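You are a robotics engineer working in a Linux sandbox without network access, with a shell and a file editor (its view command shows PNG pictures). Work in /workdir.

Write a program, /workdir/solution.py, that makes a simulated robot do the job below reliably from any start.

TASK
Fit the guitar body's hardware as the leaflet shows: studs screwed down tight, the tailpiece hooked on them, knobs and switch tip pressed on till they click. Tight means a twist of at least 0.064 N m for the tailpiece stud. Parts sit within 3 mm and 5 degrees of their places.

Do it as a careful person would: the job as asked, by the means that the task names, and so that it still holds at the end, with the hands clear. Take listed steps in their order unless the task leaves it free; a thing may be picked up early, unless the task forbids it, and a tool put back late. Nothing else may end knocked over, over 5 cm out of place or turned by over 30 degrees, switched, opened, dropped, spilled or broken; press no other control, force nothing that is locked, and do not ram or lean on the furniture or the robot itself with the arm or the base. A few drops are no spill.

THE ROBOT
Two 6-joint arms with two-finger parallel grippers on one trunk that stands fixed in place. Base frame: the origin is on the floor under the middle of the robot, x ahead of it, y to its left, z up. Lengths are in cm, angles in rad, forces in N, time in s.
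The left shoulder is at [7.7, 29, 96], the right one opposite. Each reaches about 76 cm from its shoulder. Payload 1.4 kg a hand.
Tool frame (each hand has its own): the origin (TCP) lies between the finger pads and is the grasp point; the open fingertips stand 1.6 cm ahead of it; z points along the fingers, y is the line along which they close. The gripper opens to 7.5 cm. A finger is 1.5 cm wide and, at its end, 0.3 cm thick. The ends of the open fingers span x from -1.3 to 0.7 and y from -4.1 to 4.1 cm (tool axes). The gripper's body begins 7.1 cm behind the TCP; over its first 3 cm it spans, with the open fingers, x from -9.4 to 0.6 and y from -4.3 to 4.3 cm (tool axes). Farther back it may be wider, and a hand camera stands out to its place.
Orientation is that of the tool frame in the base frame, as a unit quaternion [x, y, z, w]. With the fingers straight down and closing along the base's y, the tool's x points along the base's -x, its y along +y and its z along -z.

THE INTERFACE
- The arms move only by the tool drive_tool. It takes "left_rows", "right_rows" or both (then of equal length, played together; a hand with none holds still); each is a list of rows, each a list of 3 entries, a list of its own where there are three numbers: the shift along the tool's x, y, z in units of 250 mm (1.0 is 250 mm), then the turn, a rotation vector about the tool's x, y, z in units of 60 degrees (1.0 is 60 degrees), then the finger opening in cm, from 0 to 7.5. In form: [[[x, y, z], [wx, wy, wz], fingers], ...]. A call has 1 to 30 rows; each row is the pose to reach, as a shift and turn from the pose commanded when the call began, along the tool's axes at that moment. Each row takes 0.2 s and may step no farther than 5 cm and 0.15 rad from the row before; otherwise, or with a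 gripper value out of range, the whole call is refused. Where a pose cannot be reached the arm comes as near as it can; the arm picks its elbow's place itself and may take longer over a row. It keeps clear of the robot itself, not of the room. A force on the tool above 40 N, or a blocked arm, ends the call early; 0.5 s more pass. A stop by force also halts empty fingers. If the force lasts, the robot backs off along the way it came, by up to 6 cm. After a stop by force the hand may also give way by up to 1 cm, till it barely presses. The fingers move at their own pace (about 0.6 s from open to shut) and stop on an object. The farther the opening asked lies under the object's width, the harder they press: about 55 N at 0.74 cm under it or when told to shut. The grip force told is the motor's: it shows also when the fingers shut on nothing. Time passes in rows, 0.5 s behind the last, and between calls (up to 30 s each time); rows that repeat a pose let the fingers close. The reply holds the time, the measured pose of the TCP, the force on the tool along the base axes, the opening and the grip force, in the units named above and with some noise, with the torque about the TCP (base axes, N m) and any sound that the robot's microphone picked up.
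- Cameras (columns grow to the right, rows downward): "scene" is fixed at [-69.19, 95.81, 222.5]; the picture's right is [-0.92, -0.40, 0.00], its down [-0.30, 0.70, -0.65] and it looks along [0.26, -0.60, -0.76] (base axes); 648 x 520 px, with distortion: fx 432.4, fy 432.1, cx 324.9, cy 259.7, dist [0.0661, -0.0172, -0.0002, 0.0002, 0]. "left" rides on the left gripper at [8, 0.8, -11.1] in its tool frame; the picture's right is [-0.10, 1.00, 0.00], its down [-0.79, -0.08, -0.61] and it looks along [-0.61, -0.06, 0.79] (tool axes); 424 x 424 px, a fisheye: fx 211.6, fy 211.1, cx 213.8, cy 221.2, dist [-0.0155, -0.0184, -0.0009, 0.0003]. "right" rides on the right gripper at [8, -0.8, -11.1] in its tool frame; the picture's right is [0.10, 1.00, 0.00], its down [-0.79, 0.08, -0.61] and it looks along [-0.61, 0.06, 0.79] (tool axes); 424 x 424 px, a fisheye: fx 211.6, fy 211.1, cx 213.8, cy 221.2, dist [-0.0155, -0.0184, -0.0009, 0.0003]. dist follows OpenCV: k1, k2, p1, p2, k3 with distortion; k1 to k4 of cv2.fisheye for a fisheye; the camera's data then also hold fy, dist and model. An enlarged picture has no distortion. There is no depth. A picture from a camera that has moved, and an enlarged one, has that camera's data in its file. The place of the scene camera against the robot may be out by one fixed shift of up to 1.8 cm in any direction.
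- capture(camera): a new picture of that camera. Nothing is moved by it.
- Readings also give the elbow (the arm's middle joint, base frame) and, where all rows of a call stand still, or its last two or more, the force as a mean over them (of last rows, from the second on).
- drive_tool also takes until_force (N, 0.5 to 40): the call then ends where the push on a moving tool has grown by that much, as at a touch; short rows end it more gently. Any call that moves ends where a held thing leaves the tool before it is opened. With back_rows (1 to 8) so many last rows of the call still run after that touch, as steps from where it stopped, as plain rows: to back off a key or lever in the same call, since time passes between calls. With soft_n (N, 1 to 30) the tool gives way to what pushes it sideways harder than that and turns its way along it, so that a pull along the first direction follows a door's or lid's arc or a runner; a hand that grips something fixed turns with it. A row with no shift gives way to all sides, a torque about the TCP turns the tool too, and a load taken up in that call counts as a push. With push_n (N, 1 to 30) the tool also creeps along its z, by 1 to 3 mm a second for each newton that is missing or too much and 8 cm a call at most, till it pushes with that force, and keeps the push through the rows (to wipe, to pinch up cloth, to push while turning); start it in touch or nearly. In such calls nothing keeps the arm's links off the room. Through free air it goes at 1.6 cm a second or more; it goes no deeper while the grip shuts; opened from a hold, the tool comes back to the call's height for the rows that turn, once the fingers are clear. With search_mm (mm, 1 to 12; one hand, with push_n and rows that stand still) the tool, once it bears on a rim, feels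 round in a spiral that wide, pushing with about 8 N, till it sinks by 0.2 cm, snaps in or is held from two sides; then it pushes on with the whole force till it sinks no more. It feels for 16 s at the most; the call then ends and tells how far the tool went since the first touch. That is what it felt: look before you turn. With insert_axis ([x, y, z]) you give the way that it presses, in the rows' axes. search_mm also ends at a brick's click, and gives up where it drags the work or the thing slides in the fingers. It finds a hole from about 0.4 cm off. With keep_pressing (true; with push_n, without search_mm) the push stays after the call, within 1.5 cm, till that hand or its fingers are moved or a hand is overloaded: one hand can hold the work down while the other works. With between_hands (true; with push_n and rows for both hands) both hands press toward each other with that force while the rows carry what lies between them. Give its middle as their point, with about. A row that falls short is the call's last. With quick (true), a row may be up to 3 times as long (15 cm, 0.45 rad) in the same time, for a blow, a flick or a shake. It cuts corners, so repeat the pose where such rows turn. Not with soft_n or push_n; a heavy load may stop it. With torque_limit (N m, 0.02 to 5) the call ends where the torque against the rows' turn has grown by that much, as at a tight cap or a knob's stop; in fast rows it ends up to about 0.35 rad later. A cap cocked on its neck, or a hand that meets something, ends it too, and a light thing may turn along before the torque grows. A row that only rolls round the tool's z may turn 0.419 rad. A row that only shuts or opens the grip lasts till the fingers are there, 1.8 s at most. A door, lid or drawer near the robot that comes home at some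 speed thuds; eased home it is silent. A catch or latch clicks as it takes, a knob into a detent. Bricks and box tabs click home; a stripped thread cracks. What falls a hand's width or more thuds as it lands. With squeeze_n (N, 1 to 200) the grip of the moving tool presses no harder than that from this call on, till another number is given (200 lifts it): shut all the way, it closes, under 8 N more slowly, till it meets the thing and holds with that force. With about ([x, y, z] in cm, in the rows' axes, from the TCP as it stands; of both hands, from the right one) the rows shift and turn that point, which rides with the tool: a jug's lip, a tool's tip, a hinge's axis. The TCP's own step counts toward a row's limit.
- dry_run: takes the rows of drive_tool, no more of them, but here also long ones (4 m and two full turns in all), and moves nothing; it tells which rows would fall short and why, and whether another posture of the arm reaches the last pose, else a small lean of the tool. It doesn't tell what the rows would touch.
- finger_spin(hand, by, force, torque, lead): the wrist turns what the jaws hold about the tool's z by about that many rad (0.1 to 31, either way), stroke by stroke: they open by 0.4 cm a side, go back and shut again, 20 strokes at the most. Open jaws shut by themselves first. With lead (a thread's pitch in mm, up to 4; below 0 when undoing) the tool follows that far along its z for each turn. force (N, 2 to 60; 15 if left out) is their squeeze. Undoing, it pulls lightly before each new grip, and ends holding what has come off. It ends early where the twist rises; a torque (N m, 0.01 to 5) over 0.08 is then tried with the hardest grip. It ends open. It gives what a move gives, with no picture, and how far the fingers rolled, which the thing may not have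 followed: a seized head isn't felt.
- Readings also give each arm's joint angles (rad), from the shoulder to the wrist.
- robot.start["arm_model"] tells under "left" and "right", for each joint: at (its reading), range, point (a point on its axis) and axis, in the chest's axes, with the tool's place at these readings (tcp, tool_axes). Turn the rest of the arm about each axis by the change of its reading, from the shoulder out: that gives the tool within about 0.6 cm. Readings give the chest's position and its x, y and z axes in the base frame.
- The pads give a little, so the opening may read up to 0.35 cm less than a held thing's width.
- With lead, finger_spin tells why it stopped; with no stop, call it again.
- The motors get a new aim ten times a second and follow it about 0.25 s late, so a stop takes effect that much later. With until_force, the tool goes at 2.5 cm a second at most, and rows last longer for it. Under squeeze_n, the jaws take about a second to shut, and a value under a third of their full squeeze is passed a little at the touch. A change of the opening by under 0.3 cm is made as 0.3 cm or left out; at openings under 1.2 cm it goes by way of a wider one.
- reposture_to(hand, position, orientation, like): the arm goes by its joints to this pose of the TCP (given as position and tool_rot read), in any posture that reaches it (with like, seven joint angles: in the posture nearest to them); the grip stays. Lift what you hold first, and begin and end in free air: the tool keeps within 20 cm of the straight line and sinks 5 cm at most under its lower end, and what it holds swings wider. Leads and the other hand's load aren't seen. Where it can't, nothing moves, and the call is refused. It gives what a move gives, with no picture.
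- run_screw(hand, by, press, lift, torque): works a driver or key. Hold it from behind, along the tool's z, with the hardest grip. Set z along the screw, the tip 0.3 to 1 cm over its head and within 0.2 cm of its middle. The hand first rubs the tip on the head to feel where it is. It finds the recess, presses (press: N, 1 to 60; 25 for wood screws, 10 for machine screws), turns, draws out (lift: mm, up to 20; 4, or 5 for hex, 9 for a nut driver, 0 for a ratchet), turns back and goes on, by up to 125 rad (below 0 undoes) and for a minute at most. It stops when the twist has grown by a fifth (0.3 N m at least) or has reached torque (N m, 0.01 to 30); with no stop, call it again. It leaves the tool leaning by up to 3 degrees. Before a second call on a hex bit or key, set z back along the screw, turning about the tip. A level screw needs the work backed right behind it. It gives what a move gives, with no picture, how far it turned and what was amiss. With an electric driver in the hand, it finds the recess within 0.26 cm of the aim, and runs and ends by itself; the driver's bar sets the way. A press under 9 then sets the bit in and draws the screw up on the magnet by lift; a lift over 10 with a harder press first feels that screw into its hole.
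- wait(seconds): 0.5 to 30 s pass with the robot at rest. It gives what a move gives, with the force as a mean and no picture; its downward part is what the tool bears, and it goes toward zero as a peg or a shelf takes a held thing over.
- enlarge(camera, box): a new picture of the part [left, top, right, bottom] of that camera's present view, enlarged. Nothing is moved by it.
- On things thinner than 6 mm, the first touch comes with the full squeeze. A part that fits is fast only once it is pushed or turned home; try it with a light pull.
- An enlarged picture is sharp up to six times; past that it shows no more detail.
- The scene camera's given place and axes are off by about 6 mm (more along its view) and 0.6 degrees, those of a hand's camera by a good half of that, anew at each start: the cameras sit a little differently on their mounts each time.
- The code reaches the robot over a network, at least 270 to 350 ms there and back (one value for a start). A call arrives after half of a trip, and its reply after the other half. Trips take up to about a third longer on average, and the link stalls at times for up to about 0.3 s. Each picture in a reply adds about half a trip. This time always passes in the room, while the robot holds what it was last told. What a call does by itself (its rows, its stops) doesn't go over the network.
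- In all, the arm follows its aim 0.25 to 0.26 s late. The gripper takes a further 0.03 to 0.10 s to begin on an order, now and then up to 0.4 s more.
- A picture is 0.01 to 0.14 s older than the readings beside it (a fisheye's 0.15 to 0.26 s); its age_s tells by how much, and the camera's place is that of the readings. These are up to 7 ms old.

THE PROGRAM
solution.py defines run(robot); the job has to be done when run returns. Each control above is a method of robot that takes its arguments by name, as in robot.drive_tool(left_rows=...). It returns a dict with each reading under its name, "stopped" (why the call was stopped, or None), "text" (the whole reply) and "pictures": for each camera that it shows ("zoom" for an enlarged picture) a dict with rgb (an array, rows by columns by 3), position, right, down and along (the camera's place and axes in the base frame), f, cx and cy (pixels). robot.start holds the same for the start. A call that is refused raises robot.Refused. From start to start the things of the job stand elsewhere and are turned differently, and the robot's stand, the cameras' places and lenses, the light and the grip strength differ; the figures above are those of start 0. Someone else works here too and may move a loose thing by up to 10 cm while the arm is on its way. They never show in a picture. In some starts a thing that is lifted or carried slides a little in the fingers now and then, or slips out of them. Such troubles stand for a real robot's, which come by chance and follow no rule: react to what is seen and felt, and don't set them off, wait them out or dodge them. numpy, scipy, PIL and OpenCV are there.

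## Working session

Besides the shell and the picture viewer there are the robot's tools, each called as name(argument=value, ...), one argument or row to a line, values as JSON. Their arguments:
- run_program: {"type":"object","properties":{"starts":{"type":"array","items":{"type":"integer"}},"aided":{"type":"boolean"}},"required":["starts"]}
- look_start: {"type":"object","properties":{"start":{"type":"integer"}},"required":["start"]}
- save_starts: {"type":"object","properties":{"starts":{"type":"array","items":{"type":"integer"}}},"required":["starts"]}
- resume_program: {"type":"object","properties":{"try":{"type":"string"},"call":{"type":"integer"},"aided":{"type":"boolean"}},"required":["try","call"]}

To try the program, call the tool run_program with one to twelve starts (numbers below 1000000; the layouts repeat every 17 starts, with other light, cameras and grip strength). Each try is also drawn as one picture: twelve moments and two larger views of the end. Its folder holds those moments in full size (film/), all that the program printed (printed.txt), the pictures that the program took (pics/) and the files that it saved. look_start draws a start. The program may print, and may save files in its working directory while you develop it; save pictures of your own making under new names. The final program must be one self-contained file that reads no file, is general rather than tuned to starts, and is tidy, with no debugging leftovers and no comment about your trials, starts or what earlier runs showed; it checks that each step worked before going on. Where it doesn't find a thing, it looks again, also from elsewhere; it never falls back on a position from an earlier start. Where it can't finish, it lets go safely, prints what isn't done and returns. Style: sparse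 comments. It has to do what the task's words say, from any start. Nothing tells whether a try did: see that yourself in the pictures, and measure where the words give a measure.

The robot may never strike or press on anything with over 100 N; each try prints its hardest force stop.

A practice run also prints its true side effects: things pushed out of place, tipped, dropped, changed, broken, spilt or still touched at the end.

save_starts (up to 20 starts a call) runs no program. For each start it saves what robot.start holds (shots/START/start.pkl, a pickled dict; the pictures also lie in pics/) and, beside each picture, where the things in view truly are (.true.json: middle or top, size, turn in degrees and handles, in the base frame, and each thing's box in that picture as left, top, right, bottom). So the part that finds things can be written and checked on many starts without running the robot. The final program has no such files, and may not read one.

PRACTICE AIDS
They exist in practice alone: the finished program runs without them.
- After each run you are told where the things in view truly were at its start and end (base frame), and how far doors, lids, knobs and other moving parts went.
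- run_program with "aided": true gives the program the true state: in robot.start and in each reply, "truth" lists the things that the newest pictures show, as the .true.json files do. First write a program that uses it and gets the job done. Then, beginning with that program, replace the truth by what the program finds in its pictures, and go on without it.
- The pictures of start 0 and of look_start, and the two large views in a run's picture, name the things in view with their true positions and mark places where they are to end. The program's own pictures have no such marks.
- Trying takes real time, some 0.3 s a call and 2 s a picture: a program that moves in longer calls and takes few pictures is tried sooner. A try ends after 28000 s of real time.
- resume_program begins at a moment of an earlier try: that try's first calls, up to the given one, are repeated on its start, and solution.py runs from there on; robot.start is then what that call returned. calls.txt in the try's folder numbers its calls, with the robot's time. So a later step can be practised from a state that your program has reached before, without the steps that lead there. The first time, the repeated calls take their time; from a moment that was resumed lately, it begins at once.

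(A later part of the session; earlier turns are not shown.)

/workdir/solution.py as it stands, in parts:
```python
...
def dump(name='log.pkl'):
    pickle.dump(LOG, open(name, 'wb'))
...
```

```bash
cd /workdir/dev; cat > a3.py <<'E'
import pickle,sys; from kin import *
np.set_printoptions(precision=3,suppress=True,linewidth=200)
D,m=pickle.load(open(sys.argv[1],'rb')); K=Kin(m['left'])
X=[];W=[];Js=[]
for i,d in enumerate(D):
    q=np.array(d['q'])[J6]; qc=K.ik(d['cp'],d['cR'],q); p,R,J=K.fk(q)
    J=J.copy();J[:3]/=100
    W.append(np.r_[d['f'],d['tq']]); X.append(qc-q); Js.append(J)
X,W,Js=np.array(X)[3:],np.array(W)[3:],np.array(Js)[3:]
A=np.c_[X,np.ones(len(X))]
c=np.linalg.lstsq(A,W,rcond=None)[0]; print(c.T); print('res',(W-A@c).std(0), W.std(0))
print(np.linalg.inv(Js[len(Js)-1].T))
print(Js[-1].T@c.T)
E
python3 a3.py ../runs/006_start2/D.pkl
```

```text
[[  25.015 -118.729  173.779  -22.559   -7.75    27.597   -0.497]
 [  79.771   81.272 -131.477    6.493    0.976   -4.411    0.289]
 [  -4.945   30.169   88.192   -2.347   -0.38     4.236   -0.16 ]
 [  -0.149   -0.016   -0.156   -2.398   -3.16     0.215   -0.002]
 [   0.229   -0.001    0.03    -3.735    1.935    0.054   -0.012]
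 [  -1.618    0.1      0.08     0.052    0.077   -4.278    0.002]]
res [1.127 0.849 0.617 0.024 0.024 0.022] [5.241 3.738 1.291 0.047 0.058 0.063]
[[-1.285  3.636 -6.107  2.459 -0.022 -1.285]
 [-1.871 -2.506  4.209 -1.72  -0.033 -1.87 ]
 [ 0.    -0.63  -2.946  3.577 -0.     0.   ]
 [ 0.313  0.604 -1.015  0.98   0.83   0.298]
 [-0.215  0.902 -1.357  1.277 -0.57  -0.205]
 [-0.077 -0.098  0.164 -0.058  0.016  0.923]]
[[-30.336   3.266  -0.969   3.473   1.539  -1.174   0.029]
 [  3.849  -0.948 -50.417  -1.867   0.471  -3.356   0.094]
 [  7.974  33.265 -79.472   2.238   1.81   -7.741   0.182]
 [  5.865  35.671 -49.694   0.858   1.467  -5.784   0.122]
 [ 13.13   -0.791  -3.722  -1.052  -4.289   1.982   0.001]
 [ -5.145  -3.379   5.737  -0.177   0.106  -4.109  -0.01 ]]
```

```bash
cd /workdir/dev; cat >> a3.py <<'E'
print('---')
T=np.array([np.r_[J[:3,:3].T@w[:3], J[3:,3:].T@w[3:]] for J,w in zip(Js,W)])
c=np.linalg.lstsq(A,T,rcond=None)[0]; print(c.T); print('res',(T-A@c).std(0), T.std(0))
for j in range(6):
    o=np.argsort(X[:,j]); print(j); print(np.round([1000*X[k,j].mean() for k in np.array_split(o,12)],1)); print(np.round([T[k,j].mean() for k in np.array_split(o,12)],2)); print(np.round([T[k,j].std() for k in np.array_split(o,12)],2))
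E
python3 a3.py ../runs/006_start2/D.pkl | sed -n '/---/,$p'
```

```text
---
[[-31.299   3.592  -0.864   3.998   1.573  -5.306   0.034]
 [  1.594  -0.1   -51.284   3.897   1.506  -3.715   0.087]
 [  7.004  33.95  -79.584   6.967   2.38   -8.22    0.178]
 [  0.092  -0.014  -0.068  -4.434  -0.199   0.181  -0.011]
 [ -0.115   0.003  -0.101   0.166  -3.726   0.14    0.005]
 [ -1.607   0.061   0.038   0.051   0.029  -4.282   0.002]]
res [0.189 0.301 0.447 0.025 0.022 0.022] [0.306 0.913 1.969 0.065 0.038 0.063]
0
[-8.6 -7.1 -5.8 -4.9 -4.2 -3.4 -1.5  0.1  2.5  4.8  6.3  7.7]
[ 0.26  0.22  0.33  0.19  0.12  0.15  0.04  0.14  0.02 -0.23 -0.29 -0.3 ]
[0.25 0.23 0.26 0.2  0.16 0.16 0.18 0.24 0.28 0.24 0.18 0.29]
1
[-37.9 -33.7 -27.8 -20.4 -13.8  -7.6  -0.5   9.8  15.4  19.9  23.1  25.8]
[-0.83  0.03 -0.33 -0.44 -0.08 -0.2   0.12  0.25  0.48  0.84  1.14  1.17]
[0.45 0.83 0.57 0.86 0.95 0.92 0.92 0.75 0.51 0.38 0.22 0.3 ]
2
[-23.2 -20.2 -18.1 -16.2 -12.5  -6.2  -0.1   7.8  12.8  15.   18.4  22.4]
[ 2.58  1.77  2.09  2.25  1.56  0.98 -0.01 -1.14 -1.91 -1.97 -2.19 -2.25]
[0.35 0.85 0.6  0.72 0.85 0.83 0.75 0.81 0.56 0.56 0.42 0.45]
3
[-22.7 -18.5 -16.8 -14.2  -7.3  -0.9   3.3   6.6  10.6  12.3  13.6  17.1]
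[ 0.08  0.07  0.07  0.06  0.02  0.   -0.03 -0.05 -0.06 -0.07 -0.08 -0.07]
[0.02 0.02 0.02 0.01 0.02 0.02 0.03 0.03 0.03 0.01 0.02 0.02]
4
[-17.3 -12.4 -10.7 -10.2 -10.2 -10.2  -9.3  -9.2  -9.2  -9.2   0.5  16. ]
[ 0.06  0.06  0.05  0.05  0.04  0.04  0.04  0.05  0.03  0.04 -0.   -0.05]
[0.03 0.02 0.02 0.02 0.02 0.02 0.02 0.02 0.02 0.03 0.04 0.02]
5
[-19.2 -15.4 -14.2 -13.7 -12.2  -8.   -2.7   2.1   6.2  11.3  14.5  17.2]
[ 0.08  0.07  0.06  0.08  0.07  0.05  0.02 -0.01 -0.04 -0.06 -0.07 -0.07]
[0.02 0.02 0.02 0.02 0.02 0.03 0.03 0.03 0.03 0.02 0.02 0.02]
```

```bash
cd /workdir; cat > dev/lib1.py <<'E'
import numpy as np, cv2, pickle
from scipy.spatial.transform import Rotation as Rot
np.set_printoptions(precision=3, suppress=True, linewidth=160)
DOWN = np.diag([-1., 1., -1.])
def rv(v): return cv2.Rodrigues(np.asarray(v, float))[0]
def rz(deg): return rv([0, 0, np.radians(deg)])
def ry(deg): return rv([0, np.radians(deg), 0])
def rx(deg): return rv([np.radians(deg), 0, 0])
def lg(R): return Rot.from_matrix(R).as_rotvec()
def pose(p, R=np.eye(3)):
    T = np.eye(4); T[:3, :3] = R; T[:3, 3] = p
    return T
inv = np.linalg.inv
J6 = [0, 1, 3, 4, 5, 6]
class Kin:
    def __init__(s, m, chest=(0, 0, 96)):
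        s.at = np.array(m['at'])[J6]; s.pt = np.array(m['point'])[J6] + chest; s.ax = np.array(m['axis'])[J6]
        s.ax /= np.linalg.norm(s.ax, axis=1)[:, None]
        s.T0 = pose(np.array(m['tcp']) + chest, Rot.from_matrix(np.array(m['tool_axes']).T).as_matrix()); s.rng = np.array(m['range'])[J6]
    def fk(s, q, jac=False):
        R, t = np.eye(3), np.zeros(3); A = []; P = []
        for i in range(6):
            A.append(R @ s.ax[i]); P.append(R @ s.pt[i] + t)
            Q = rv(s.ax[i] * (q[i] - s.at[i])); t = t + R @ (s.pt[i] - Q @ s.pt[i]); R = R @ Q
        T = pose(t, R) @ s.T0
        s.A, s.P = np.array(A), np.array(P)
        return (T, np.vstack([np.cross(s.A, T[:3, 3] - s.P).T, s.A.T])) if jac else T
    def ik(s, T, q):
        q = np.array(q, float)
        for i in range(40):
            A, J = s.fk(q, True); e = np.r_[T[:3, 3] - A[:3, 3], lg(T[:3, :3] @ A[:3, :3].T)]
            d = np.linalg.lstsq(J, e, rcond=None)[0]; q += d / max(1, np.abs(d).max() / 0.4)
            if np.abs(d).max() < 1e-6: return q
    def solve(s, T, margin=0.06):
        for roll in (0, 1.5, -1.5):
            az = np.arctan2(*(T[:2, 3] - s.pt[0, :2])[::-1]) * s.ax[0, 2]
            q = s.ik(T, [az, 0.6, 1.6, 0.9, 1.57, roll])
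            if q is not None:
                q = (q + np.pi) % (2 * np.pi) - np.pi
                if (q > s.rng[:, 0] + margin).all() and (q < s.rng[:, 1] - margin).all(): return q
LO = np.array([-7, -35, -19, -18, -12, -15]) / 1000
HI = np.array([7, 24, 18, 13, 12, 15]) / 1000
TR = []
class Arm:
    def __init__(s, robot, side):
        s.robot, s.side, s.grip = robot, side, 7.5
        s.kin = Kin(robot.start['arm_model'][side]) if 'arm_model' in robot.start else None
        s.take(robot.start); s.play = np.zeros(6); s.qc = s.q.copy()
        c = robot.start['pictures'][side]; s.cam = c
        s.mount = inv(s.T) @ pose(c['position'], Rot.from_matrix(np.array([c['right'], c['down'], c['along']]).T).as_matrix())
    def take(s, r):
        s.r = r; s.q = np.array(r[s.side + '_joint angles'])[J6]; s.T = s.kin.fk(s.q)
        s.f = np.array(r[s.side + '_force'], float); s.w = r[s.side + '_gripper_width']
        return r
    def run(s, qs, hold=0, comp=0.85, **kw):
        play, last, cmd = s.play.copy(), s.q, [s.q + s.play]
        mid, half = (HI + LO) / 2, (HI - LO) / 2
        for q in qs:
            d = q - last; go = np.abs(d) > 0.001
            edge = mid + np.sign(d) * half
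            new = np.where(go, play + comp * (edge - play), play)
            if len(cmd) > 1: new = np.where(go & (np.sign(d) == sg), play, new)
            sg = np.where(go, np.sign(d), sg if len(cmd) > 1 else 0)
            play = new; last = np.where(go, q, last)
            a, b = cmd[-1], last + play
            D = inv(s.kin.fk(a)) @ s.kin.fk(b)
            n = int(max(np.linalg.norm(D[:3, 3]) / 4.5, np.linalg.norm(lg(D[:3, :3])) / 0.135)) + 1
            cmd += [a + (b - a) * k / n for k in range(1, n + 1)]
        cmd += [cmd[-1]] * hold
        while len(cmd) > 1:
            part, cmd = cmd[:31], cmd[30:]
            Ti = inv(s.kin.fk(part[0])); Ds = [Ti @ s.kin.fk(c) for c in part[1:]]
            Rs = [lg(D[:3, :3]) for D in Ds]
            rows = [[list(D[:3, 3] / 25), list(w / np.radians(60)), s.grip] for D, w in zip(Ds, Rs)]
            q0 = s.q
            r = s.take(s.robot.drive_tool(**{s.side + '_rows': rows}, **kw))
            s.qc = s.kin.ik(s.kin.fk(s.qc) @ Ds[-1], s.qc + part[-1] - part[0])
            extra = [l for l in r['text'].split('\n') if not l.startswith(('left_', 'right_', 'chest', 't:', 'left joints', 'right joints'))]
            if extra: print(extra)
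            TR.append(dict(side=s.side, q0=q0, q=s.q, want=last, cmd=part[-1], qc=s.qc, n=len(rows), t=r['t'], f=s.f))
        s.play = np.clip(part[-1] - s.q, LO, HI)
        return r
    def line(s, T, step=3.0, turn=0.09, **kw):
        d, w = T[:3, 3] - s.T[:3, 3], lg(T[:3, :3] @ s.T[:3, :3].T)
        n = int(max(np.linalg.norm(d) / step, np.linalg.norm(w) / turn)) + 1
        qs = [s.q]
        for k in range(1, n + 1): qs.append(s.kin.ik(pose(s.T[:3, 3] + d * k / n, rv(w * k / n) @ s.T[:3, :3]), qs[-1]))
        return s.run(qs[1:], **kw)
    def joint(s, T, **kw):
        q = s.kin.solve(T)
        if q is None: return None
        n = int(max(np.linalg.norm(T[:3, 3] - s.T[:3, 3]) / 3.5, np.abs(q - s.q).max() / 0.1)) + 1
        return s.run([s.q + (q - s.q) * k / n for k in range(1, n + 1)], **kw)
    def err(s, T): return np.r_[s.T[:3, 3] - T[:3, 3], np.degrees(lg(s.T[:3, :3] @ T[:3, :3].T))]
    def pix(s, P):
        C = s.cam; X = (inv(s.T @ s.mount) @ np.r_[P, 1])[:3]
        th = np.arctan2(np.hypot(X[0], X[1]), X[2]); k = C['dist']
        d = th * (1 + k[0] * th**2 + k[1] * th**4 + k[2] * th**6 + k[3] * th**8) / np.hypot(X[0], X[1])
        return np.array([C['f'] * d * X[0] + C['cx'], C['fy'] * d * X[1] + C['cy']])
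    def zoom(s, P, half): return s.zbox(s.pix(P), half)
    def zbox(s, u, half):
        box = [int(max(0, u[0] - half)), int(max(0, u[1] - half)), int(min(423, u[0] + half)), int(min(423, u[1] + half))]
        return s.robot.enlarge(camera=s.side, box=box)['pictures']['zoom']
    def snap(s): return s.robot.capture(camera=s.side)['pictures'][s.side]
E
cat > dev/e4.py <<'E'
def run(robot):
    L, R = Arm(robot, 'left'), Arm(robot, 'right')
    B=np.array([t['centre'] for t in robot.start['truth'] if t['name']=='guitar body'][0]); B[2]=78.5
    rng=np.random.default_rng(0); V=[]
    R.joint(pose([30,-42,98],DOWN))
    for A in (L,R):
        sg=1 if A is L else -1
        n=0
        while n<22:
            p=B+[rng.uniform(-6,8),rng.uniform(-8,12)*sg,rng.uniform(7,14)]
            az=np.degrees(np.arctan2(p[1]-30*sg,p[0]-6))
            T=pose(p,rz(az+rng.uniform(-100,100))@ry(rng.choice([0,0,-30,25]))@DOWN)
            q=A.kin.solve(T,0.15)
            if q is None or (T@A.mount)[0,3]<24: continue
            n+=1
            A.joint(T,hold=3); e=A.err(T)
            A.line(T,hold=3); print(e,A.err(T),np.round(1000*(A.qc-A.q)),np.round(1000*A.play))
            V.append(dict(side=A.side,q=A.q,qc=A.qc,play=A.play,T=A.T,f=A.snap(),z=A.zoom(B+[-1,1,0],65),B=B,mount=A.mount))
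        A.joint(pose([30,42*sg,98],DOWN))
    pickle.dump((V,robot.start['arm_model'],TR),open('V.pkl','wb'))
E
cat dev/lib1.py dev/e4.py > solution.py
```

```text
(no output)
```

run_program(
  starts=[2,15],
  aided=true,
)

```text
start 2: the program ran to its end; ended at 326 s after 182 calls; force stops 0; side effects: none; picture: runs/008_start2/film.png
truly, at the start (base frame, cm): soapbar pickup middle [44.7, -28.7, 75.1], turned -94.0 degrees; soapbar pickup middle [48.0, -35.2, 75.1], turned -94.0 degrees; tailpiece middle [46.5, 24.1, 77.0], turned -90.0 degrees; bridge middle [46.5, 29.5, 76.9], turned -90.0 degrees; tailpiece stud middle [22.8, 22.2, 74.6], turned 99.0 degrees; control knob middle [21.6, -37.1, 74.8], turned -108.0 degrees; control knob middle [21.5, -28.2, 74.8], turned 9.0 degrees; control knob middle [37.3, -45.7, 74.8], turned 35.0 degrees; knob board middle [31.5, -31.5, 74.8], turned -90.0 degrees; guitar body middle [39.5, -2.0, 77.3], turned -90.0 degrees; parts board middle [40.0, 27.0, 75.1], turned -90.0 degrees
truly, at the end (base frame, cm): soapbar pickup middle [44.7, -28.7, 75.1], turned -94.0 degrees; soapbar pickup middle [48.0, -35.2, 75.1], turned -94.0 degrees; tailpiece middle [46.5, 24.1, 77.0], turned -90.0 degrees; bridge middle [46.5, 29.5, 76.9], turned -90.0 degrees; tailpiece stud middle [63.1, 33.4, 74.6], turned 63.0 degrees; control knob middle [21.6, -37.1, 74.8], turned -108.0 degrees; control knob middle [21.5, -28.2, 74.8], turned 9.0 degrees; control knob middle [37.3, -45.7, 74.8], turned 35.0 degrees; switch tip middle [56.3, -25.8, 74.4], turned -161.0 degrees; purple power lead middle [28.7, 52.5, 74.3]; knob board middle [31.5, -31.5, 74.8], turned -90.0 degrees; parts board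 middle [40.0, 27.0, 75.1], turned -90.0 degrees; orange patch plug middle [38.6, 63.5, 74.7], turned -90.0 degrees; bass ukulele neck middle [29.0, -69.5, 75.4], turned -90.0 degrees; pedalboard middle [51.9, 75.0, 78.1], turned -90.0 degrees
5  0.195 0.111 0.011] [ -2.  24. -16.   8. -11.  -8.] [ -5.  23. -11.   7.  -8. -10.]
[ 0.11   0.222 -0.242 -0.136 -0.122  0.397] [-0.108 -0.056 -0.078  0.067  0.328 -0.062] [ -7. -36.  16.   7.  -8.  14.] [ -6. -35.  15.   8.  -6.  11.]
[-0.3   -0.153  0.041  0.414  0.656 -0.139] [ 0.064 -0.067 -0.143 -0.05   0.137 -0.093] [  9.  22. -14. -13.  20.  -8.] [  7.  19. -13. -14.  12. -10.]
[ 0.147  0.135 -0.044 -0.591 -0.572  0.235] [-0.004 -0.029 -0.063  0.048  0.124 -0.108] [ -7. -27.  14.   9. -12. -10.] [ -6. -29.  14.   9. -10. -12.]
[ 0.12  -0.075 -0.102  0.076  0.284 -0.16 ] [-0.034  0.124  0.081  0.078 -0.129 -0.332] [  5. -37.  23. -17.  10.   9.] [  4. -32.  17. -17.  12.   6.]
[-0.337 -0.163 -0.093 -0.407  0.305  0.024] [ 0.209  0.072  0.328 -0.044 -0.537  0.022] [ -8.  18.  -8.   4. -19. -10.] [ -7.  23.  -3.   7. -12. -13.]
[ 0.269  0.187  0.36   0.863 -0.661 -0.154] [ 0.195  0.14   0.167  0.467 -0.522  0.166] [ 8. 15. 18.  9. 13. -4.] [ 7. 20. 18. 13. 12. -8.]
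[-0.203  0.082 -0.018  0.142 -0.017 -0.01 ] [ 0.038 -0.04   0.013 -0.211  0.297 -0.182] [ -4.  19. -16.   8.  15. -11.] [ -4.  17.  -8.   2.  12. -13.]
[ 0.187 -0.155 -0.012 -0.418 -0.228  0.149] [-0.023  0.134  0.001 -0.305  0.035 -0.197] [  1. -28.  21. -12. -18.   9.] [  1. -28.  18. -16. -12.   6.]
[-0.133  0.055  0.109  0.484  0.415 -0.425] [-0.037  0.039 -0.154  0.038 -0.086  0.092] [  7.  17.  10.  -7.  13. -12.] [  6.  16.  11. -10.  12. -15.]
[-0.188  0.034 -0.016 -0.32   0.08   0.415] [ 0.065  0.01   0.118  0.186 -0.    -0.273] [ -3. -21. -17. -12.  -7.  11.] [ -4. -27.  -9. -17.  -7.   8.]
[ 0.275 -0.083  0.233  0.005 -0.244 -0.421] [-0.069  0.006 -0.114 -0.072 -0.234  0.129] [  5.  18.  13. -12. -15.  -7.] [  3.  17.  11. -10. -12. -10.]
[-0.183  0.093 -0.277  0.34   0.533  0.081] [-0.037  0.1   -0.005  0.301  0.108 -0.164] [  7.  23. -18.  13.  20.  12.] [  6.  22. -17.  12.  12.  11.]
[ 0.175 -0.101 -0.084 -0.373 -0.491  0.042] [ 0.    -0.013 -0.088 -0.018  0.014 -0.071] [ -3. -27.   9.  14. -11.  11.] [ -5. -27.  10.  13. -12.  10.]
[-0.127 -0.149  0.059 -0.122 -0.024 -0.262] [-0.049  0.094  0.074 -0.08  -0.131  0.196] [  3.  27. -28.  17. -15. -14.] [  2.  24. -19.  13. -12. -15.]
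[0.085 0.355 0.065 0.41  0.317 0.16 ] [-0.062  0.091  0.018  0.342  0.07   0.046] [  6. -31.  20. -14.  13.  11.] [  6. -32.  16. -15.  12.  11.]
[-0.1   -0.019 -0.056  0.34   0.021  0.197] [-0.126  0.045 -0.076  0.091 -0.082  0.052] [  3.  20. -19.  16.  20.  13.] [  3.  19. -19.  13.  12.  13.]

start 15: the program ran to its end; ended at 331 s after 182 calls; force stops 0; side effects: none; picture: runs/008_start15/film.png
truly, at the start (base frame, cm): soapbar pickup middle [53.7, -12.1, 75.1], turned -55.0 degrees; soapbar pickup middle [66.0, -13.4, 75.1], turned -34.0 degrees; tailpiece middle [51.5, 39.1, 77.0], turned -90.0 degrees; bridge middle [51.5, 44.5, 76.9], turned -90.0 degrees; tailpiece stud middle [27.0, 39.9, 74.6], turned -24.0 degrees; tailpiece stud middle [40.9, 34.3, 74.6], turned 144.0 degrees; control knob middle [41.4, -11.0, 75.8], turned -73.0 degrees; control knob middle [43.2, -27.3, 74.8], turned 136.0 degrees; control knob middle [45.9, -21.0, 74.8], turned -176.0 degrees; guitar body middle [44.5, 13.0, 77.3], turned -90.0 degrees; bass ukulele neck middle [34.0, -54.5, 75.4], turned -90.0 degrees; knob board middle [36.5, -16.5, 74.8], turned -90.0 degrees; parts board middle [45.0, 42.0, 75.1], turned -90.0 degrees
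truly, at the end (base frame, cm): soapbar pickup middle [53.7, -12.1, 75.1], turned -55.0 degrees; soapbar pickup middle [66.0, -13.4, 75.1], turned -34.0 degrees; tailpiece middle [51.5, 39.1, 77.0], turned -90.0 degrees; bridge middle [51.5, 44.5, 76.9], turned -90.0 degrees; tailpiece stud middle [27.0, 39.9, 74.6], turned -24.0 degrees; control knob middle [41.4, -11.0, 75.8], turned -73.0 degrees; control knob middle [43.2, -27.3, 74.8], turned 136.0 degrees; control knob middle [45.9, -21.0, 74.8], turned -176.0 degrees; bass ukulele neck middle [34.0, -54.5, 75.4], turned -90.0 degrees; parts board middle [45.0, 42.0, 75.1], turned -90.0 degrees; knob board middle [36.5, -16.5, 74.8], turned -90.0 degrees; purple power plug middle [43.5, 63.5, 74.6], turned -90.0 degrees; purple power lead middle [33.7, 67.5, 74.3]; guitar body middle [44.5, 13.0, 77.3], turned -90.0 degrees
  -0.024] [ -3. -18.  -0.  -8.  18. -10.] [ -3. -28.  14. -16.  10.  -8.]
[ 0.343 -0.545 -0.566 -0.99   0.055 -0.201] [ 0.02  -0.123 -0.021 -0.137 -0.075  0.026] [  8. -36.   1.  -7. -10.  11.] [  7. -32.  11. -14. -12.  15.]
[ 0.02   0.278  0.921  0.174 -0.853  0.136] [-0.19  -0.2   -0.164 -0.511  0.616  0.156] [-10. -29.   6. -16. -17. -14.] [ -6. -34.  18. -18. -12. -11.]
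[ 0.458  0.453  0.561  1.503 -0.861  0.358] [ 0.183  0.088  0.427  0.295 -0.441  0.075] [  6. -28.  28.  -0.  14.  19.] [  7. -33.  18.  -3.  11.  15.]
[-0.428 -0.189 -0.993 -1.178  1.158 -0.028] [ 0.534  0.225  0.893  1.103 -1.109 -0.216] [ -6. -40.  20. -17.  -4.  -9.] [ -3. -35.  18. -18.  -8. -12.]
[-0.231 -0.172 -0.348 -0.346  0.799 -0.173] [ 0.25   0.237  0.529  0.832 -0.611 -0.189] [  4. -41.   1. -13.  20. -11.] [  6. -33.   2. -17.  12. -15.]
[ 0.301  0.129  1.059  0.966 -1.565 -0.478] [ 0.426  0.006 -0.05   0.219 -0.466 -0.13 ] [ -3.  30. -29.  22. -16. -13.] [ -0.  18. -12.  13. -12. -11.]
[-0.156  0.16   0.044  0.315  0.672  0.575] [ 0.151  0.052  0.183  0.057 -0.249 -0.151] [  5. -25.  22. -19.  17.  12.] [  7. -34.  18. -18.   8.  15.]
[-0.077 -0.312 -0.699 -0.812  0.128 -0.147] [ 0.007 -0.19  -0.125 -0.513 -0.017 -0.297] [ -6. -33. -14.   6. -14.   7.] [ -5. -35. -16.   5. -12.  10.]
[-0.176  0.239  0.38   0.694  0.124  0.147] [-0.223 -0.438 -0.582 -0.664  0.578 -0.026] [ -5.  20.  -9.  -8.  16. -13.] [ -3.  19. -10.  -8.  12. -10.]
[-0.055 -0.303 -0.186 -0.719  0.036 -0.263] [ 0.026 -0.01  -0.071 -0.024 -0.085  0.125] [ -8. -26. -17. -15. -13. -15.] [ -6. -27. -18. -14. -12. -11.]
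[ 0.231 -0.141  0.239  0.651 -0.248 -0.111] [ 0.125  0.04   0.033  0.253 -0.02  -0.031] [  6.  25. -23.  20.  19.  11.] [  7.  22. -15.  13.  12.  15.]
[ 0.153 -0.129  0.256 -0.494 -0.317 -0.005] [ 0.075 -0.021  0.114 -0.144 -0.02  -0.005] [ -5. -27.  18. -17. -13.  15.] [ -4. -33.  18. -18. -12.  15.]
[-0.339  0.151 -0.589  0.407  0.876 -0.029] [ 0.12  -0.085  0.192 -0.072 -0.132 -0.221] [ -4. -32.  -9.   3.  19. -12.] [ -3. -35.  -8.   2.   9. -13.]
[ 0.276 -0.226 -0.183 -0.879 -0.879 -0.022] [ 0.086  0.017  0.003  0.248 -0.084 -0.018] [ -6. -36. -18.  16. -17.  11.] [ -5. -35. -15.  13.  -9.  12.]
[-0.074  0.223  0.735  0.861 -0.122  0.165] [-0.375 -0.14  -0.519 -0.347  0.838  0.046] [ -7.  26. -11.  -5.  16.  14.] [-7. 24. -9. -7. 12. 15.]
[-0.027 -0.027 -0.431 -0.694  0.313 -0.069] [ 0.16  -0.206 -0.054 -0.186 -0.214 -0.02 ] [ -2. -37.  18. -19. -15.  -7.] [ -2. -35.  16. -17. -12.  -5.]
```

```bash
cd /workdir; ls runs
```

```text
002_start1
003_start1
004_start1
005_start1
006_start2
007_start2
008_start15
008_start2
```

```bash
cd /workdir; python3 - <<'E'
import pickle,cv2,numpy as np
V,m,TR=pickle.load(open('runs/008_start2/V.pkl','rb'))
ims=[]
for i,v in enumerate(V):
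    im=cv2.resize(v['z']['rgb'][:,:,::-1],(212,212),interpolation=cv2.INTER_AREA); cv2.putText(im,str(i),(3,14),0,0.5,(0,255,255),1); ims.append(im)
ims=ims[:40]
cv2.imwrite('dev/m.png',np.vstack([np.hstack(ims[i:i+8]) for i in range(0,40,8)]))
E
```

```text
(no output)
```

View /workdir/dev/m.png

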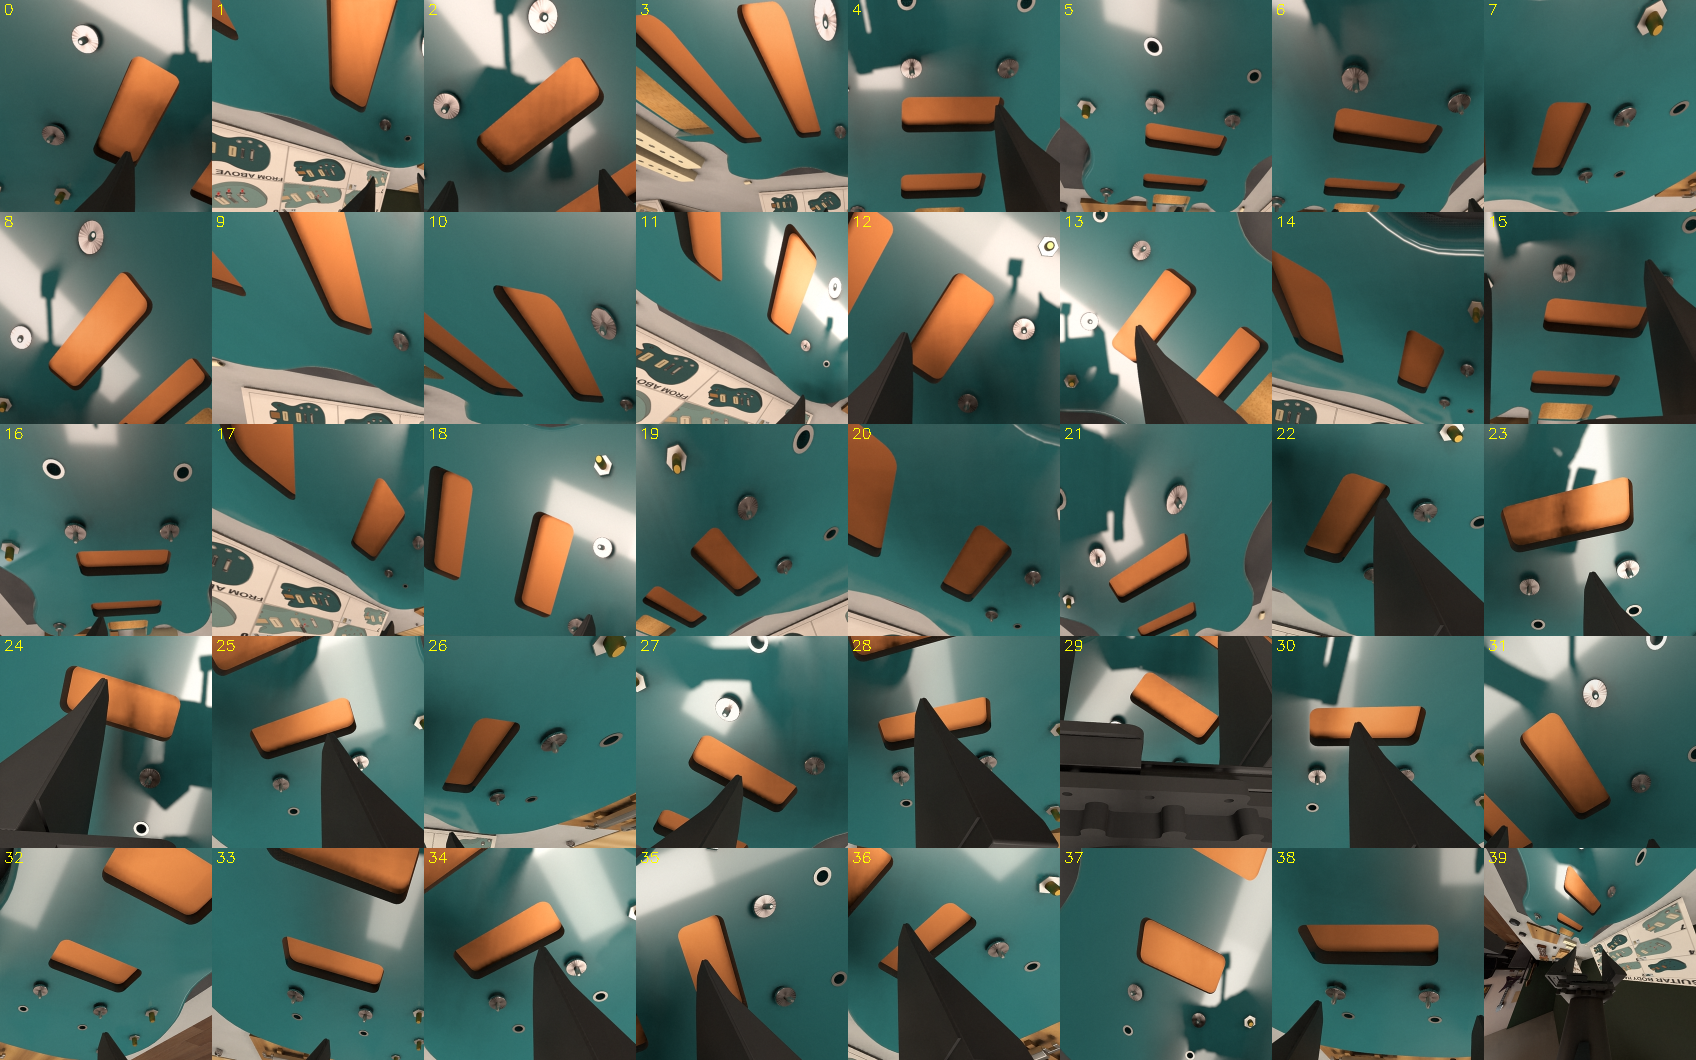

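```bash
cd /workdir/dev; cat > vis0.py <<'E'
from lib1 import *
class Shot:
    def __init__(s, pic):
        s.rgb = pic['rgb']; s.f = np.array([pic['f'], pic.get('fy', pic['f'])]); s.c = np.array([pic['cx'], pic['cy']])
        s.k = np.array(pic['dist']) if pic.get('model') == 'fisheye' else None
        s.T = pose(pic['position'], Rot.from_matrix(np.array([pic['right'], pic['down'], pic['along']]).T).as_matrix())
        s.img = cv2.GaussianBlur(s.rgb.astype(np.float32), (0, 0), 0.7)
    def uv(s, X):
        if s.k is None: return X[..., :2] / np.maximum(X[..., 2:], 1e-3) * s.f + s.c
        r = np.hypot(X[..., 0], X[..., 1]) + 1e-9; t = np.arctan2(r, X[..., 2]); t2 = t * t
        d = t * (1 + t2 * (s.k[0] + t2 * (s.k[1] + t2 * (s.k[2] + t2 * s.k[3])))) / r
        return X[..., :2] * d[..., None] * s.f + s.c
    def project(s, P, T=None):
        T = s.T if T is None else T
        return s.uv((np.asarray(P, float) - T[:3, 3]) @ T[:3, :3])
    def ray(s, u):
        x = (np.asarray(u, float) - s.c) / s.f
        if s.k is None:
            d = np.concatenate([x, np.ones_like(x[..., :1])], -1); return d / np.linalg.norm(d, axis=-1, keepdims=True)
        r = np.linalg.norm(x, axis=-1, keepdims=True) + 1e-9; t = r.copy()
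        for _ in range(8):
            t2 = t * t; t = r / (1 + t2 * (s.k[0] + t2 * (s.k[1] + t2 * (s.k[2] + t2 * s.k[3]))))
        return np.concatenate([x / r * np.sin(t), np.cos(t)], -1)
    def on_plane(s, u, z, T=None):
        T = s.T if T is None else T
        d = s.ray(u) @ T[:3, :3].T
        return T[:3, 3] + d * ((z - T[2, 3]) / d[..., 2:])
    def ortho(s, x0, x1, y0, y1, z, res, T=None):
        X, Y = np.meshgrid(np.arange(x0, x1, res), np.arange(y0, y1, res), indexing='ij')
        u = s.project(np.stack([X, Y, np.full_like(X, z)], -1), T).astype(np.float32)
        return cv2.remap(s.rgb, u[..., 0], u[..., 1], cv2.INTER_LINEAR)
E
python3 - <<'E'
from vis0 import *
V,m,TR=pickle.load(open('../runs/008_start2/V.pkl','rb'))
ims=[]
for i in (0,2,8,12,13,18,23,31,37):
    v=V[i]; s=Shot(v['f']); B=v['B']
    im=s.ortho(B[0]-20,B[0]+20,B[1]-25,B[1]+25,78.5,0.1)[:,:,::-1].copy()
    for k in range(0,500,50): cv2.line(im,(k,0),(k,400),(0,255,255) if k==250 else (90,90,0),1); cv2.line(im,(0,k),(500,k),(0,255,255) if k==200 else (90,90,0),1)
    cv2.putText(im,str(i),(3,14),0,0.5,(0,255,255),1); ims.append(im)
cv2.imwrite('m.png',np.vstack([np.hstack(ims[i:i+3]) for i in range(0,9,3)]))
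print(V[0]['mount'],V[-1]['mount'])
E
```

```text
[[ -0.098  -0.787  -0.609   8.132]
 [  0.995  -0.078  -0.059   0.781]
 [ -0.001  -0.612   0.791 -11.057]
 [  0.      0.      0.      1.   ]] [[  0.097  -0.786  -0.61    7.987]
 [  0.995   0.077   0.06   -0.786]
 [ -0.001  -0.613   0.79  -11.026]
 [  0.      0.      0.      1.   ]]
```

View /workdir/dev/m.png

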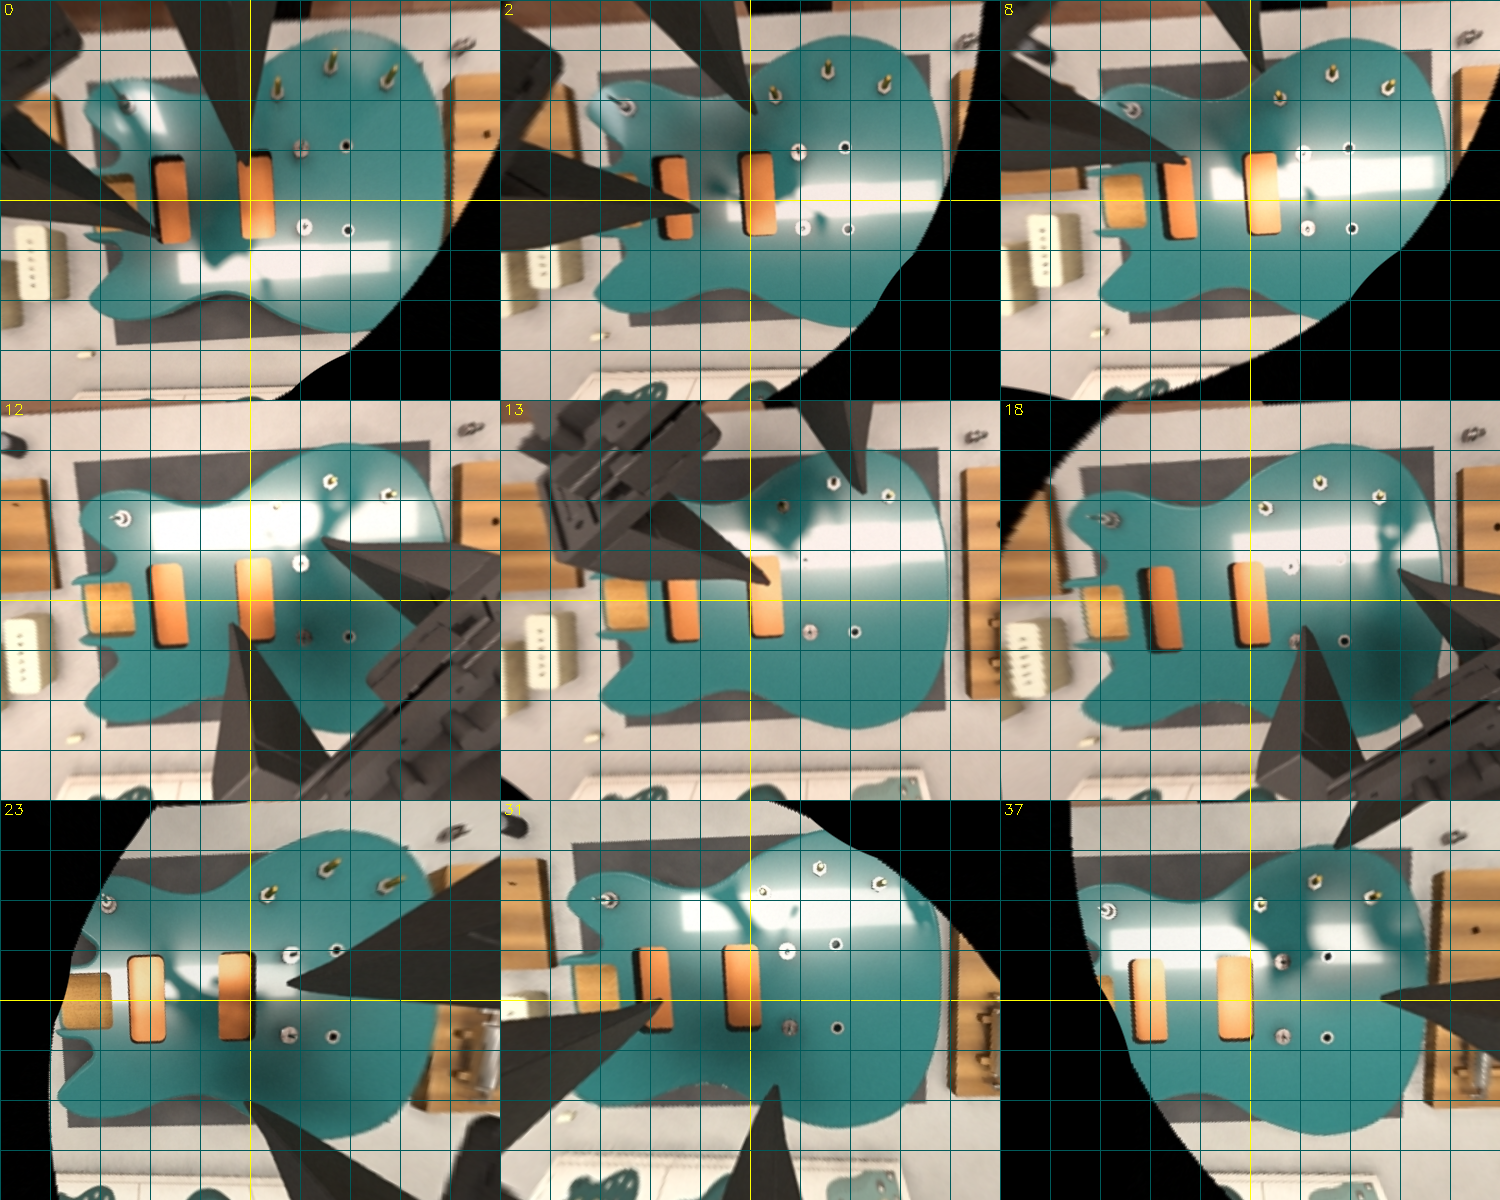

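```bash
cd /workdir/dev; cat > ba.py <<'E'
from vis0 import *
from scipy.optimize import least_squares
import sys
def circle(c,r,z,n):
    a=np.arange(n)*2*np.pi/n; d=np.c_[np.cos(a),np.sin(a),0*a]
    return np.r_[c,z]+r*d, np.c_[-d[:,1],d[:,0],0*a]
def seg(a,b,n):
    a,b=np.array(a,float),np.array(b,float); t=(np.arange(n)+.5)/n
    return a+(b-a)*t[:,None], np.tile((b-a)/np.linalg.norm(b-a),(n,1))
def rrect(c,L,W,r,z,nl=14,nw=6):
    x,y=L/2,W/2; o=np.r_[c,z]; S=[]
    for s in (1,-1):
        S+=[seg(o+[-x+r,s*y,0],o+[x-r,s*y,0],nl),seg(o+[s*x,-y+r,0],o+[s*x,y-r,0],nw)]
        for t in (1,-1):
            d=np.array([[s,t,0]])/2**.5; S.append((o+[s*(x-r),t*(y-r),0]+r*d,np.array([[-t,s,0]])/2**.5))
    return np.vstack([p for p,_ in S]),np.vstack([t for _,t in S])
def hexa(c,r,a0,z):
    v=[np.r_[c+r*np.array([np.cos(a0+k*np.pi/3),np.sin(a0+k*np.pi/3)]),z] for k in range(7)]
    S=[seg(v[k]*.85+v[k+1]*.15,v[k]*.15+v[k+1]*.85,2) for k in range(6)]
    return np.vstack([p for p,_ in S]),np.vstack([t for _,t in S])
P0=dict(yA=-10.1,yB=-1.3,L=8.8,W=3.7,r=0.6,yp=3.5,xp=3.7,rw=0.8,zw=0.6,zp=1.5,rp=0.12,yb=8.4,xb=4.1,ro=0.65,ri=0.42,zb=0.05,
 x1=-9.8,y1=0.9,x2=-12,y2=6.7,x3=-10.2,y3=12.7,rh=0.8,ah=0.0,zh=0.2,zs=1.4,rs=0.22,xs=-9.2,ys=-14.6,rn=0.8,zn=0.15,
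 mx0=-15,mx1=15,my0=-20,my1=20,mz=-4.2)
def model(p):
    F={}
    F['A']=rrect([0,p['yA']],p['L'],p['W'],p['r'],0);F['B']=rrect([0,p['yB']],p['L'],p['W'],p['r'],0)
    for s in (1,-1):
        F['w%d'%s]=circle([s*p['xp'],p['yp']],p['rw'],p['zw'],12)
        F['bo%d'%s]=circle([s*p['xb'],p['yb']],p['ro'],p['zb'],12)
        F['bi%d'%s]=circle([s*p['xb'],p['yb']],p['ri'],p['zb'],8)
    for k in '123':
        F['h'+k]=hexa(np.array([p['x'+k],p['y'+k]]),p['rh'],p['ah'],p['zh'])
    F['n']=circle([p['xs'],p['ys']],p['rn'],p['zn'],12)
    c=[[p['mx0'],p['my0']],[p['mx0'],p['my1']],[p['mx1'],p['my1']],[p['mx1'],p['my0']]]
    for k in range(4): F['m%d'%k]=seg(c[k]+[p['mz']],c[(k+1)%4]+[p['mz']],24)
    return F
def flat(F): return np.vstack([p for p,_ in F.values()]),np.vstack([t for _,t in F.values()]),np.concatenate([[k]*len(p) for k,(p,_) in F.items()])
def move(T,x): return pose(T[:3,3]+x[:3],rv(x[3:])@T[:3,:3])
def classes(s):
    im=s.img; r,g,b=im[...,0],im[...,1],im[...,2]
    t=(r-g)/(r+g+30)
    return t.astype(np.float32)
def samp(im,u): 
    u=u.astype(np.float32).reshape(-1,1,2) if u.ndim==2 else u.astype(np.float32)
    return cv2.remap(im,u[...,0],u[...,1],cv2.INTER_LINEAR,borderMode=cv2.BORDER_CONSTANT,borderValue=0)
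def edges(s,T,P,D,R):
    u=s.project(P,T); t=s.project(P+D*0.02,T)-u; t/=np.linalg.norm(t,axis=1)[:,None]; n=np.c_[-t[:,1],t[:,0]]
    o=np.arange(-R-1,R+1.01,0.5); U=u[:,None]+n[:,None]*o[None,:,None]
    pr=sum(samp(s.img,U+t[:,None]*k) for k in (-1,0,1))/3
    g=np.linalg.norm(pr[:,2:]-pr[:,:-2],axis=2)/(20+ (pr[:,2:]+pr[:,:-2]).mean(2)/2)*100; o=o[1:-1]
    pk=(g[:,1:-1]>=g[:,2:])&(g[:,1:-1]>g[:,:-2]); sc=np.where(pk,np.minimum(g[:,1:-1],30)*np.exp(-.5*(o[1:-1]/(R*.7))**2),0)
    k=sc.argmax(1)+1; i=np.arange(len(u)); a,b,c=g[i,k-1],g[i,k],g[i,k+1]
    d=o[k]+0.25*(a-c)/np.minimum(a-2*b+c,-1e-6)
    ok=(sc.max(1)>0)&(b>6)&(u>R+2).all(1)&(u<424-R-2).all(1)&(((P-T[:3,3])@T[:3,:3])[:,2]>1)
    if s.k is not None: ok&=np.linalg.norm(u-s.c,axis=1)<195
    return u+n*d[:,None],n,ok
def fit(shots,T,P,D,Rs,T0=None):
    for R in Rs:
        M=[edges(s,T,P,D,R*(s.f[0]/211)**.5) for s in shots]
        def res(x): return np.concatenate([((s.project(P[ok],move(T,x))-u[ok])*n[ok]).sum(1) for s,(u,n,ok) in zip(shots,M)])
        x=least_squares(res,np.zeros(6),loss='cauchy',f_scale=max(0.4,R/5),x_scale=[1,1,1,.05,.05,.05],max_nfev=15).x
        r=res(x); T=move(T,x)
    return T,M,r
def draw(s,T,P,sc=2):
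    im=cv2.resize(s.rgb[:,:,::-1],None,fx=sc,fy=sc,interpolation=cv2.INTER_CUBIC)
    for u in s.project(P,T):
        if np.abs(u).max()<3000: cv2.circle(im,tuple(np.round(((u+.5)*sc-.5)*16).astype(int)),16,(255,0,255),-1,cv2.LINE_AA,4)
    return im
def coarse(s,T,p,rng):
    t=classes(s); ins=[];out=[]
    for y in (p['yA'],p['yB']):
        ins.append(rrect([0,y],p['L']-1.4,p['W']-1.4,.3,-.3)[0]); out.append(rrect([0,y],p['L']+1.2,p['W']+1.2,.6,0)[0])
    for c in ([p['xp'],p['yp']],[-p['xp'],p['yp']],[p['xb'],p['yb']],[-p['xb'],p['yb']],[p['x1'],p['y1']],[p['x2'],p['y2']],[p['x3'],p['y3']],[p['xs'],p['ys']]):
        ins.append(circle(c,.45,.2,8)[0]); out.append(circle(c,1.4,0,8)[0])
    ins,out=np.vstack(ins),np.vstack(out)
    for sg,spread in ((4,1.),(2,.4),(1,.15)):
        tb=cv2.GaussianBlur(t,(0,0),sg)
        sc=lambda T: samp(tb,s.project(ins,T)).sum()-samp(tb,s.project(out,T)).sum()
        best=sc(T)
        for k in range(500):
            x=rng.normal(size=6)*[.8,.8,.5,.01,.01,.03]*spread*rng.uniform(); T2=move(T,x); v=sc(T2)
            if v>best: best,T=v,T2
    return T
if __name__=='__main__':
    V,m,TR=pickle.load(open('../runs/008_start2/V.pkl','rb')); rng=np.random.default_rng(0)
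    P,D,names=flat(model(P0)); k=~np.char.startswith(names,'m'); ims=[]
    for i in (2,12,18,31):
        v=V[i]; s=Shot(v['f']); T=pose(-v['B'])@s.T
        T=coarse(s,T,P0,rng); T,M,r=fit([s],T,P[k],D[k],[4,3,2])
        print(i,np.median(abs(r)),T[:3,3]+v['B']-s.T[:3,3],np.degrees(lg(T[:3,:3]@s.T[:3,:3].T))); ims.append(draw(s,T,P)[:600])
    cv2.imwrite('m.png',np.vstack([np.hstack(ims[i:i+2]) for i in (0,2)]))
E
python3 ba.py
```

```text
2 0.6590193938591182 [ 0.643 -2.052  1.329] [ 0.742 -2.088 -3.395]
12 0.5909539152417278 [-0.009 -1.504  0.563] [-0.053  0.381 -2.495]
18 0.46826555171559225 [-0.609 -1.5    0.827] [ 2.088 -1.719 -3.376]
31 0.6083877461753495 [ 1.009 -0.31   0.175] [ 0.294 -0.71  -1.389]
```

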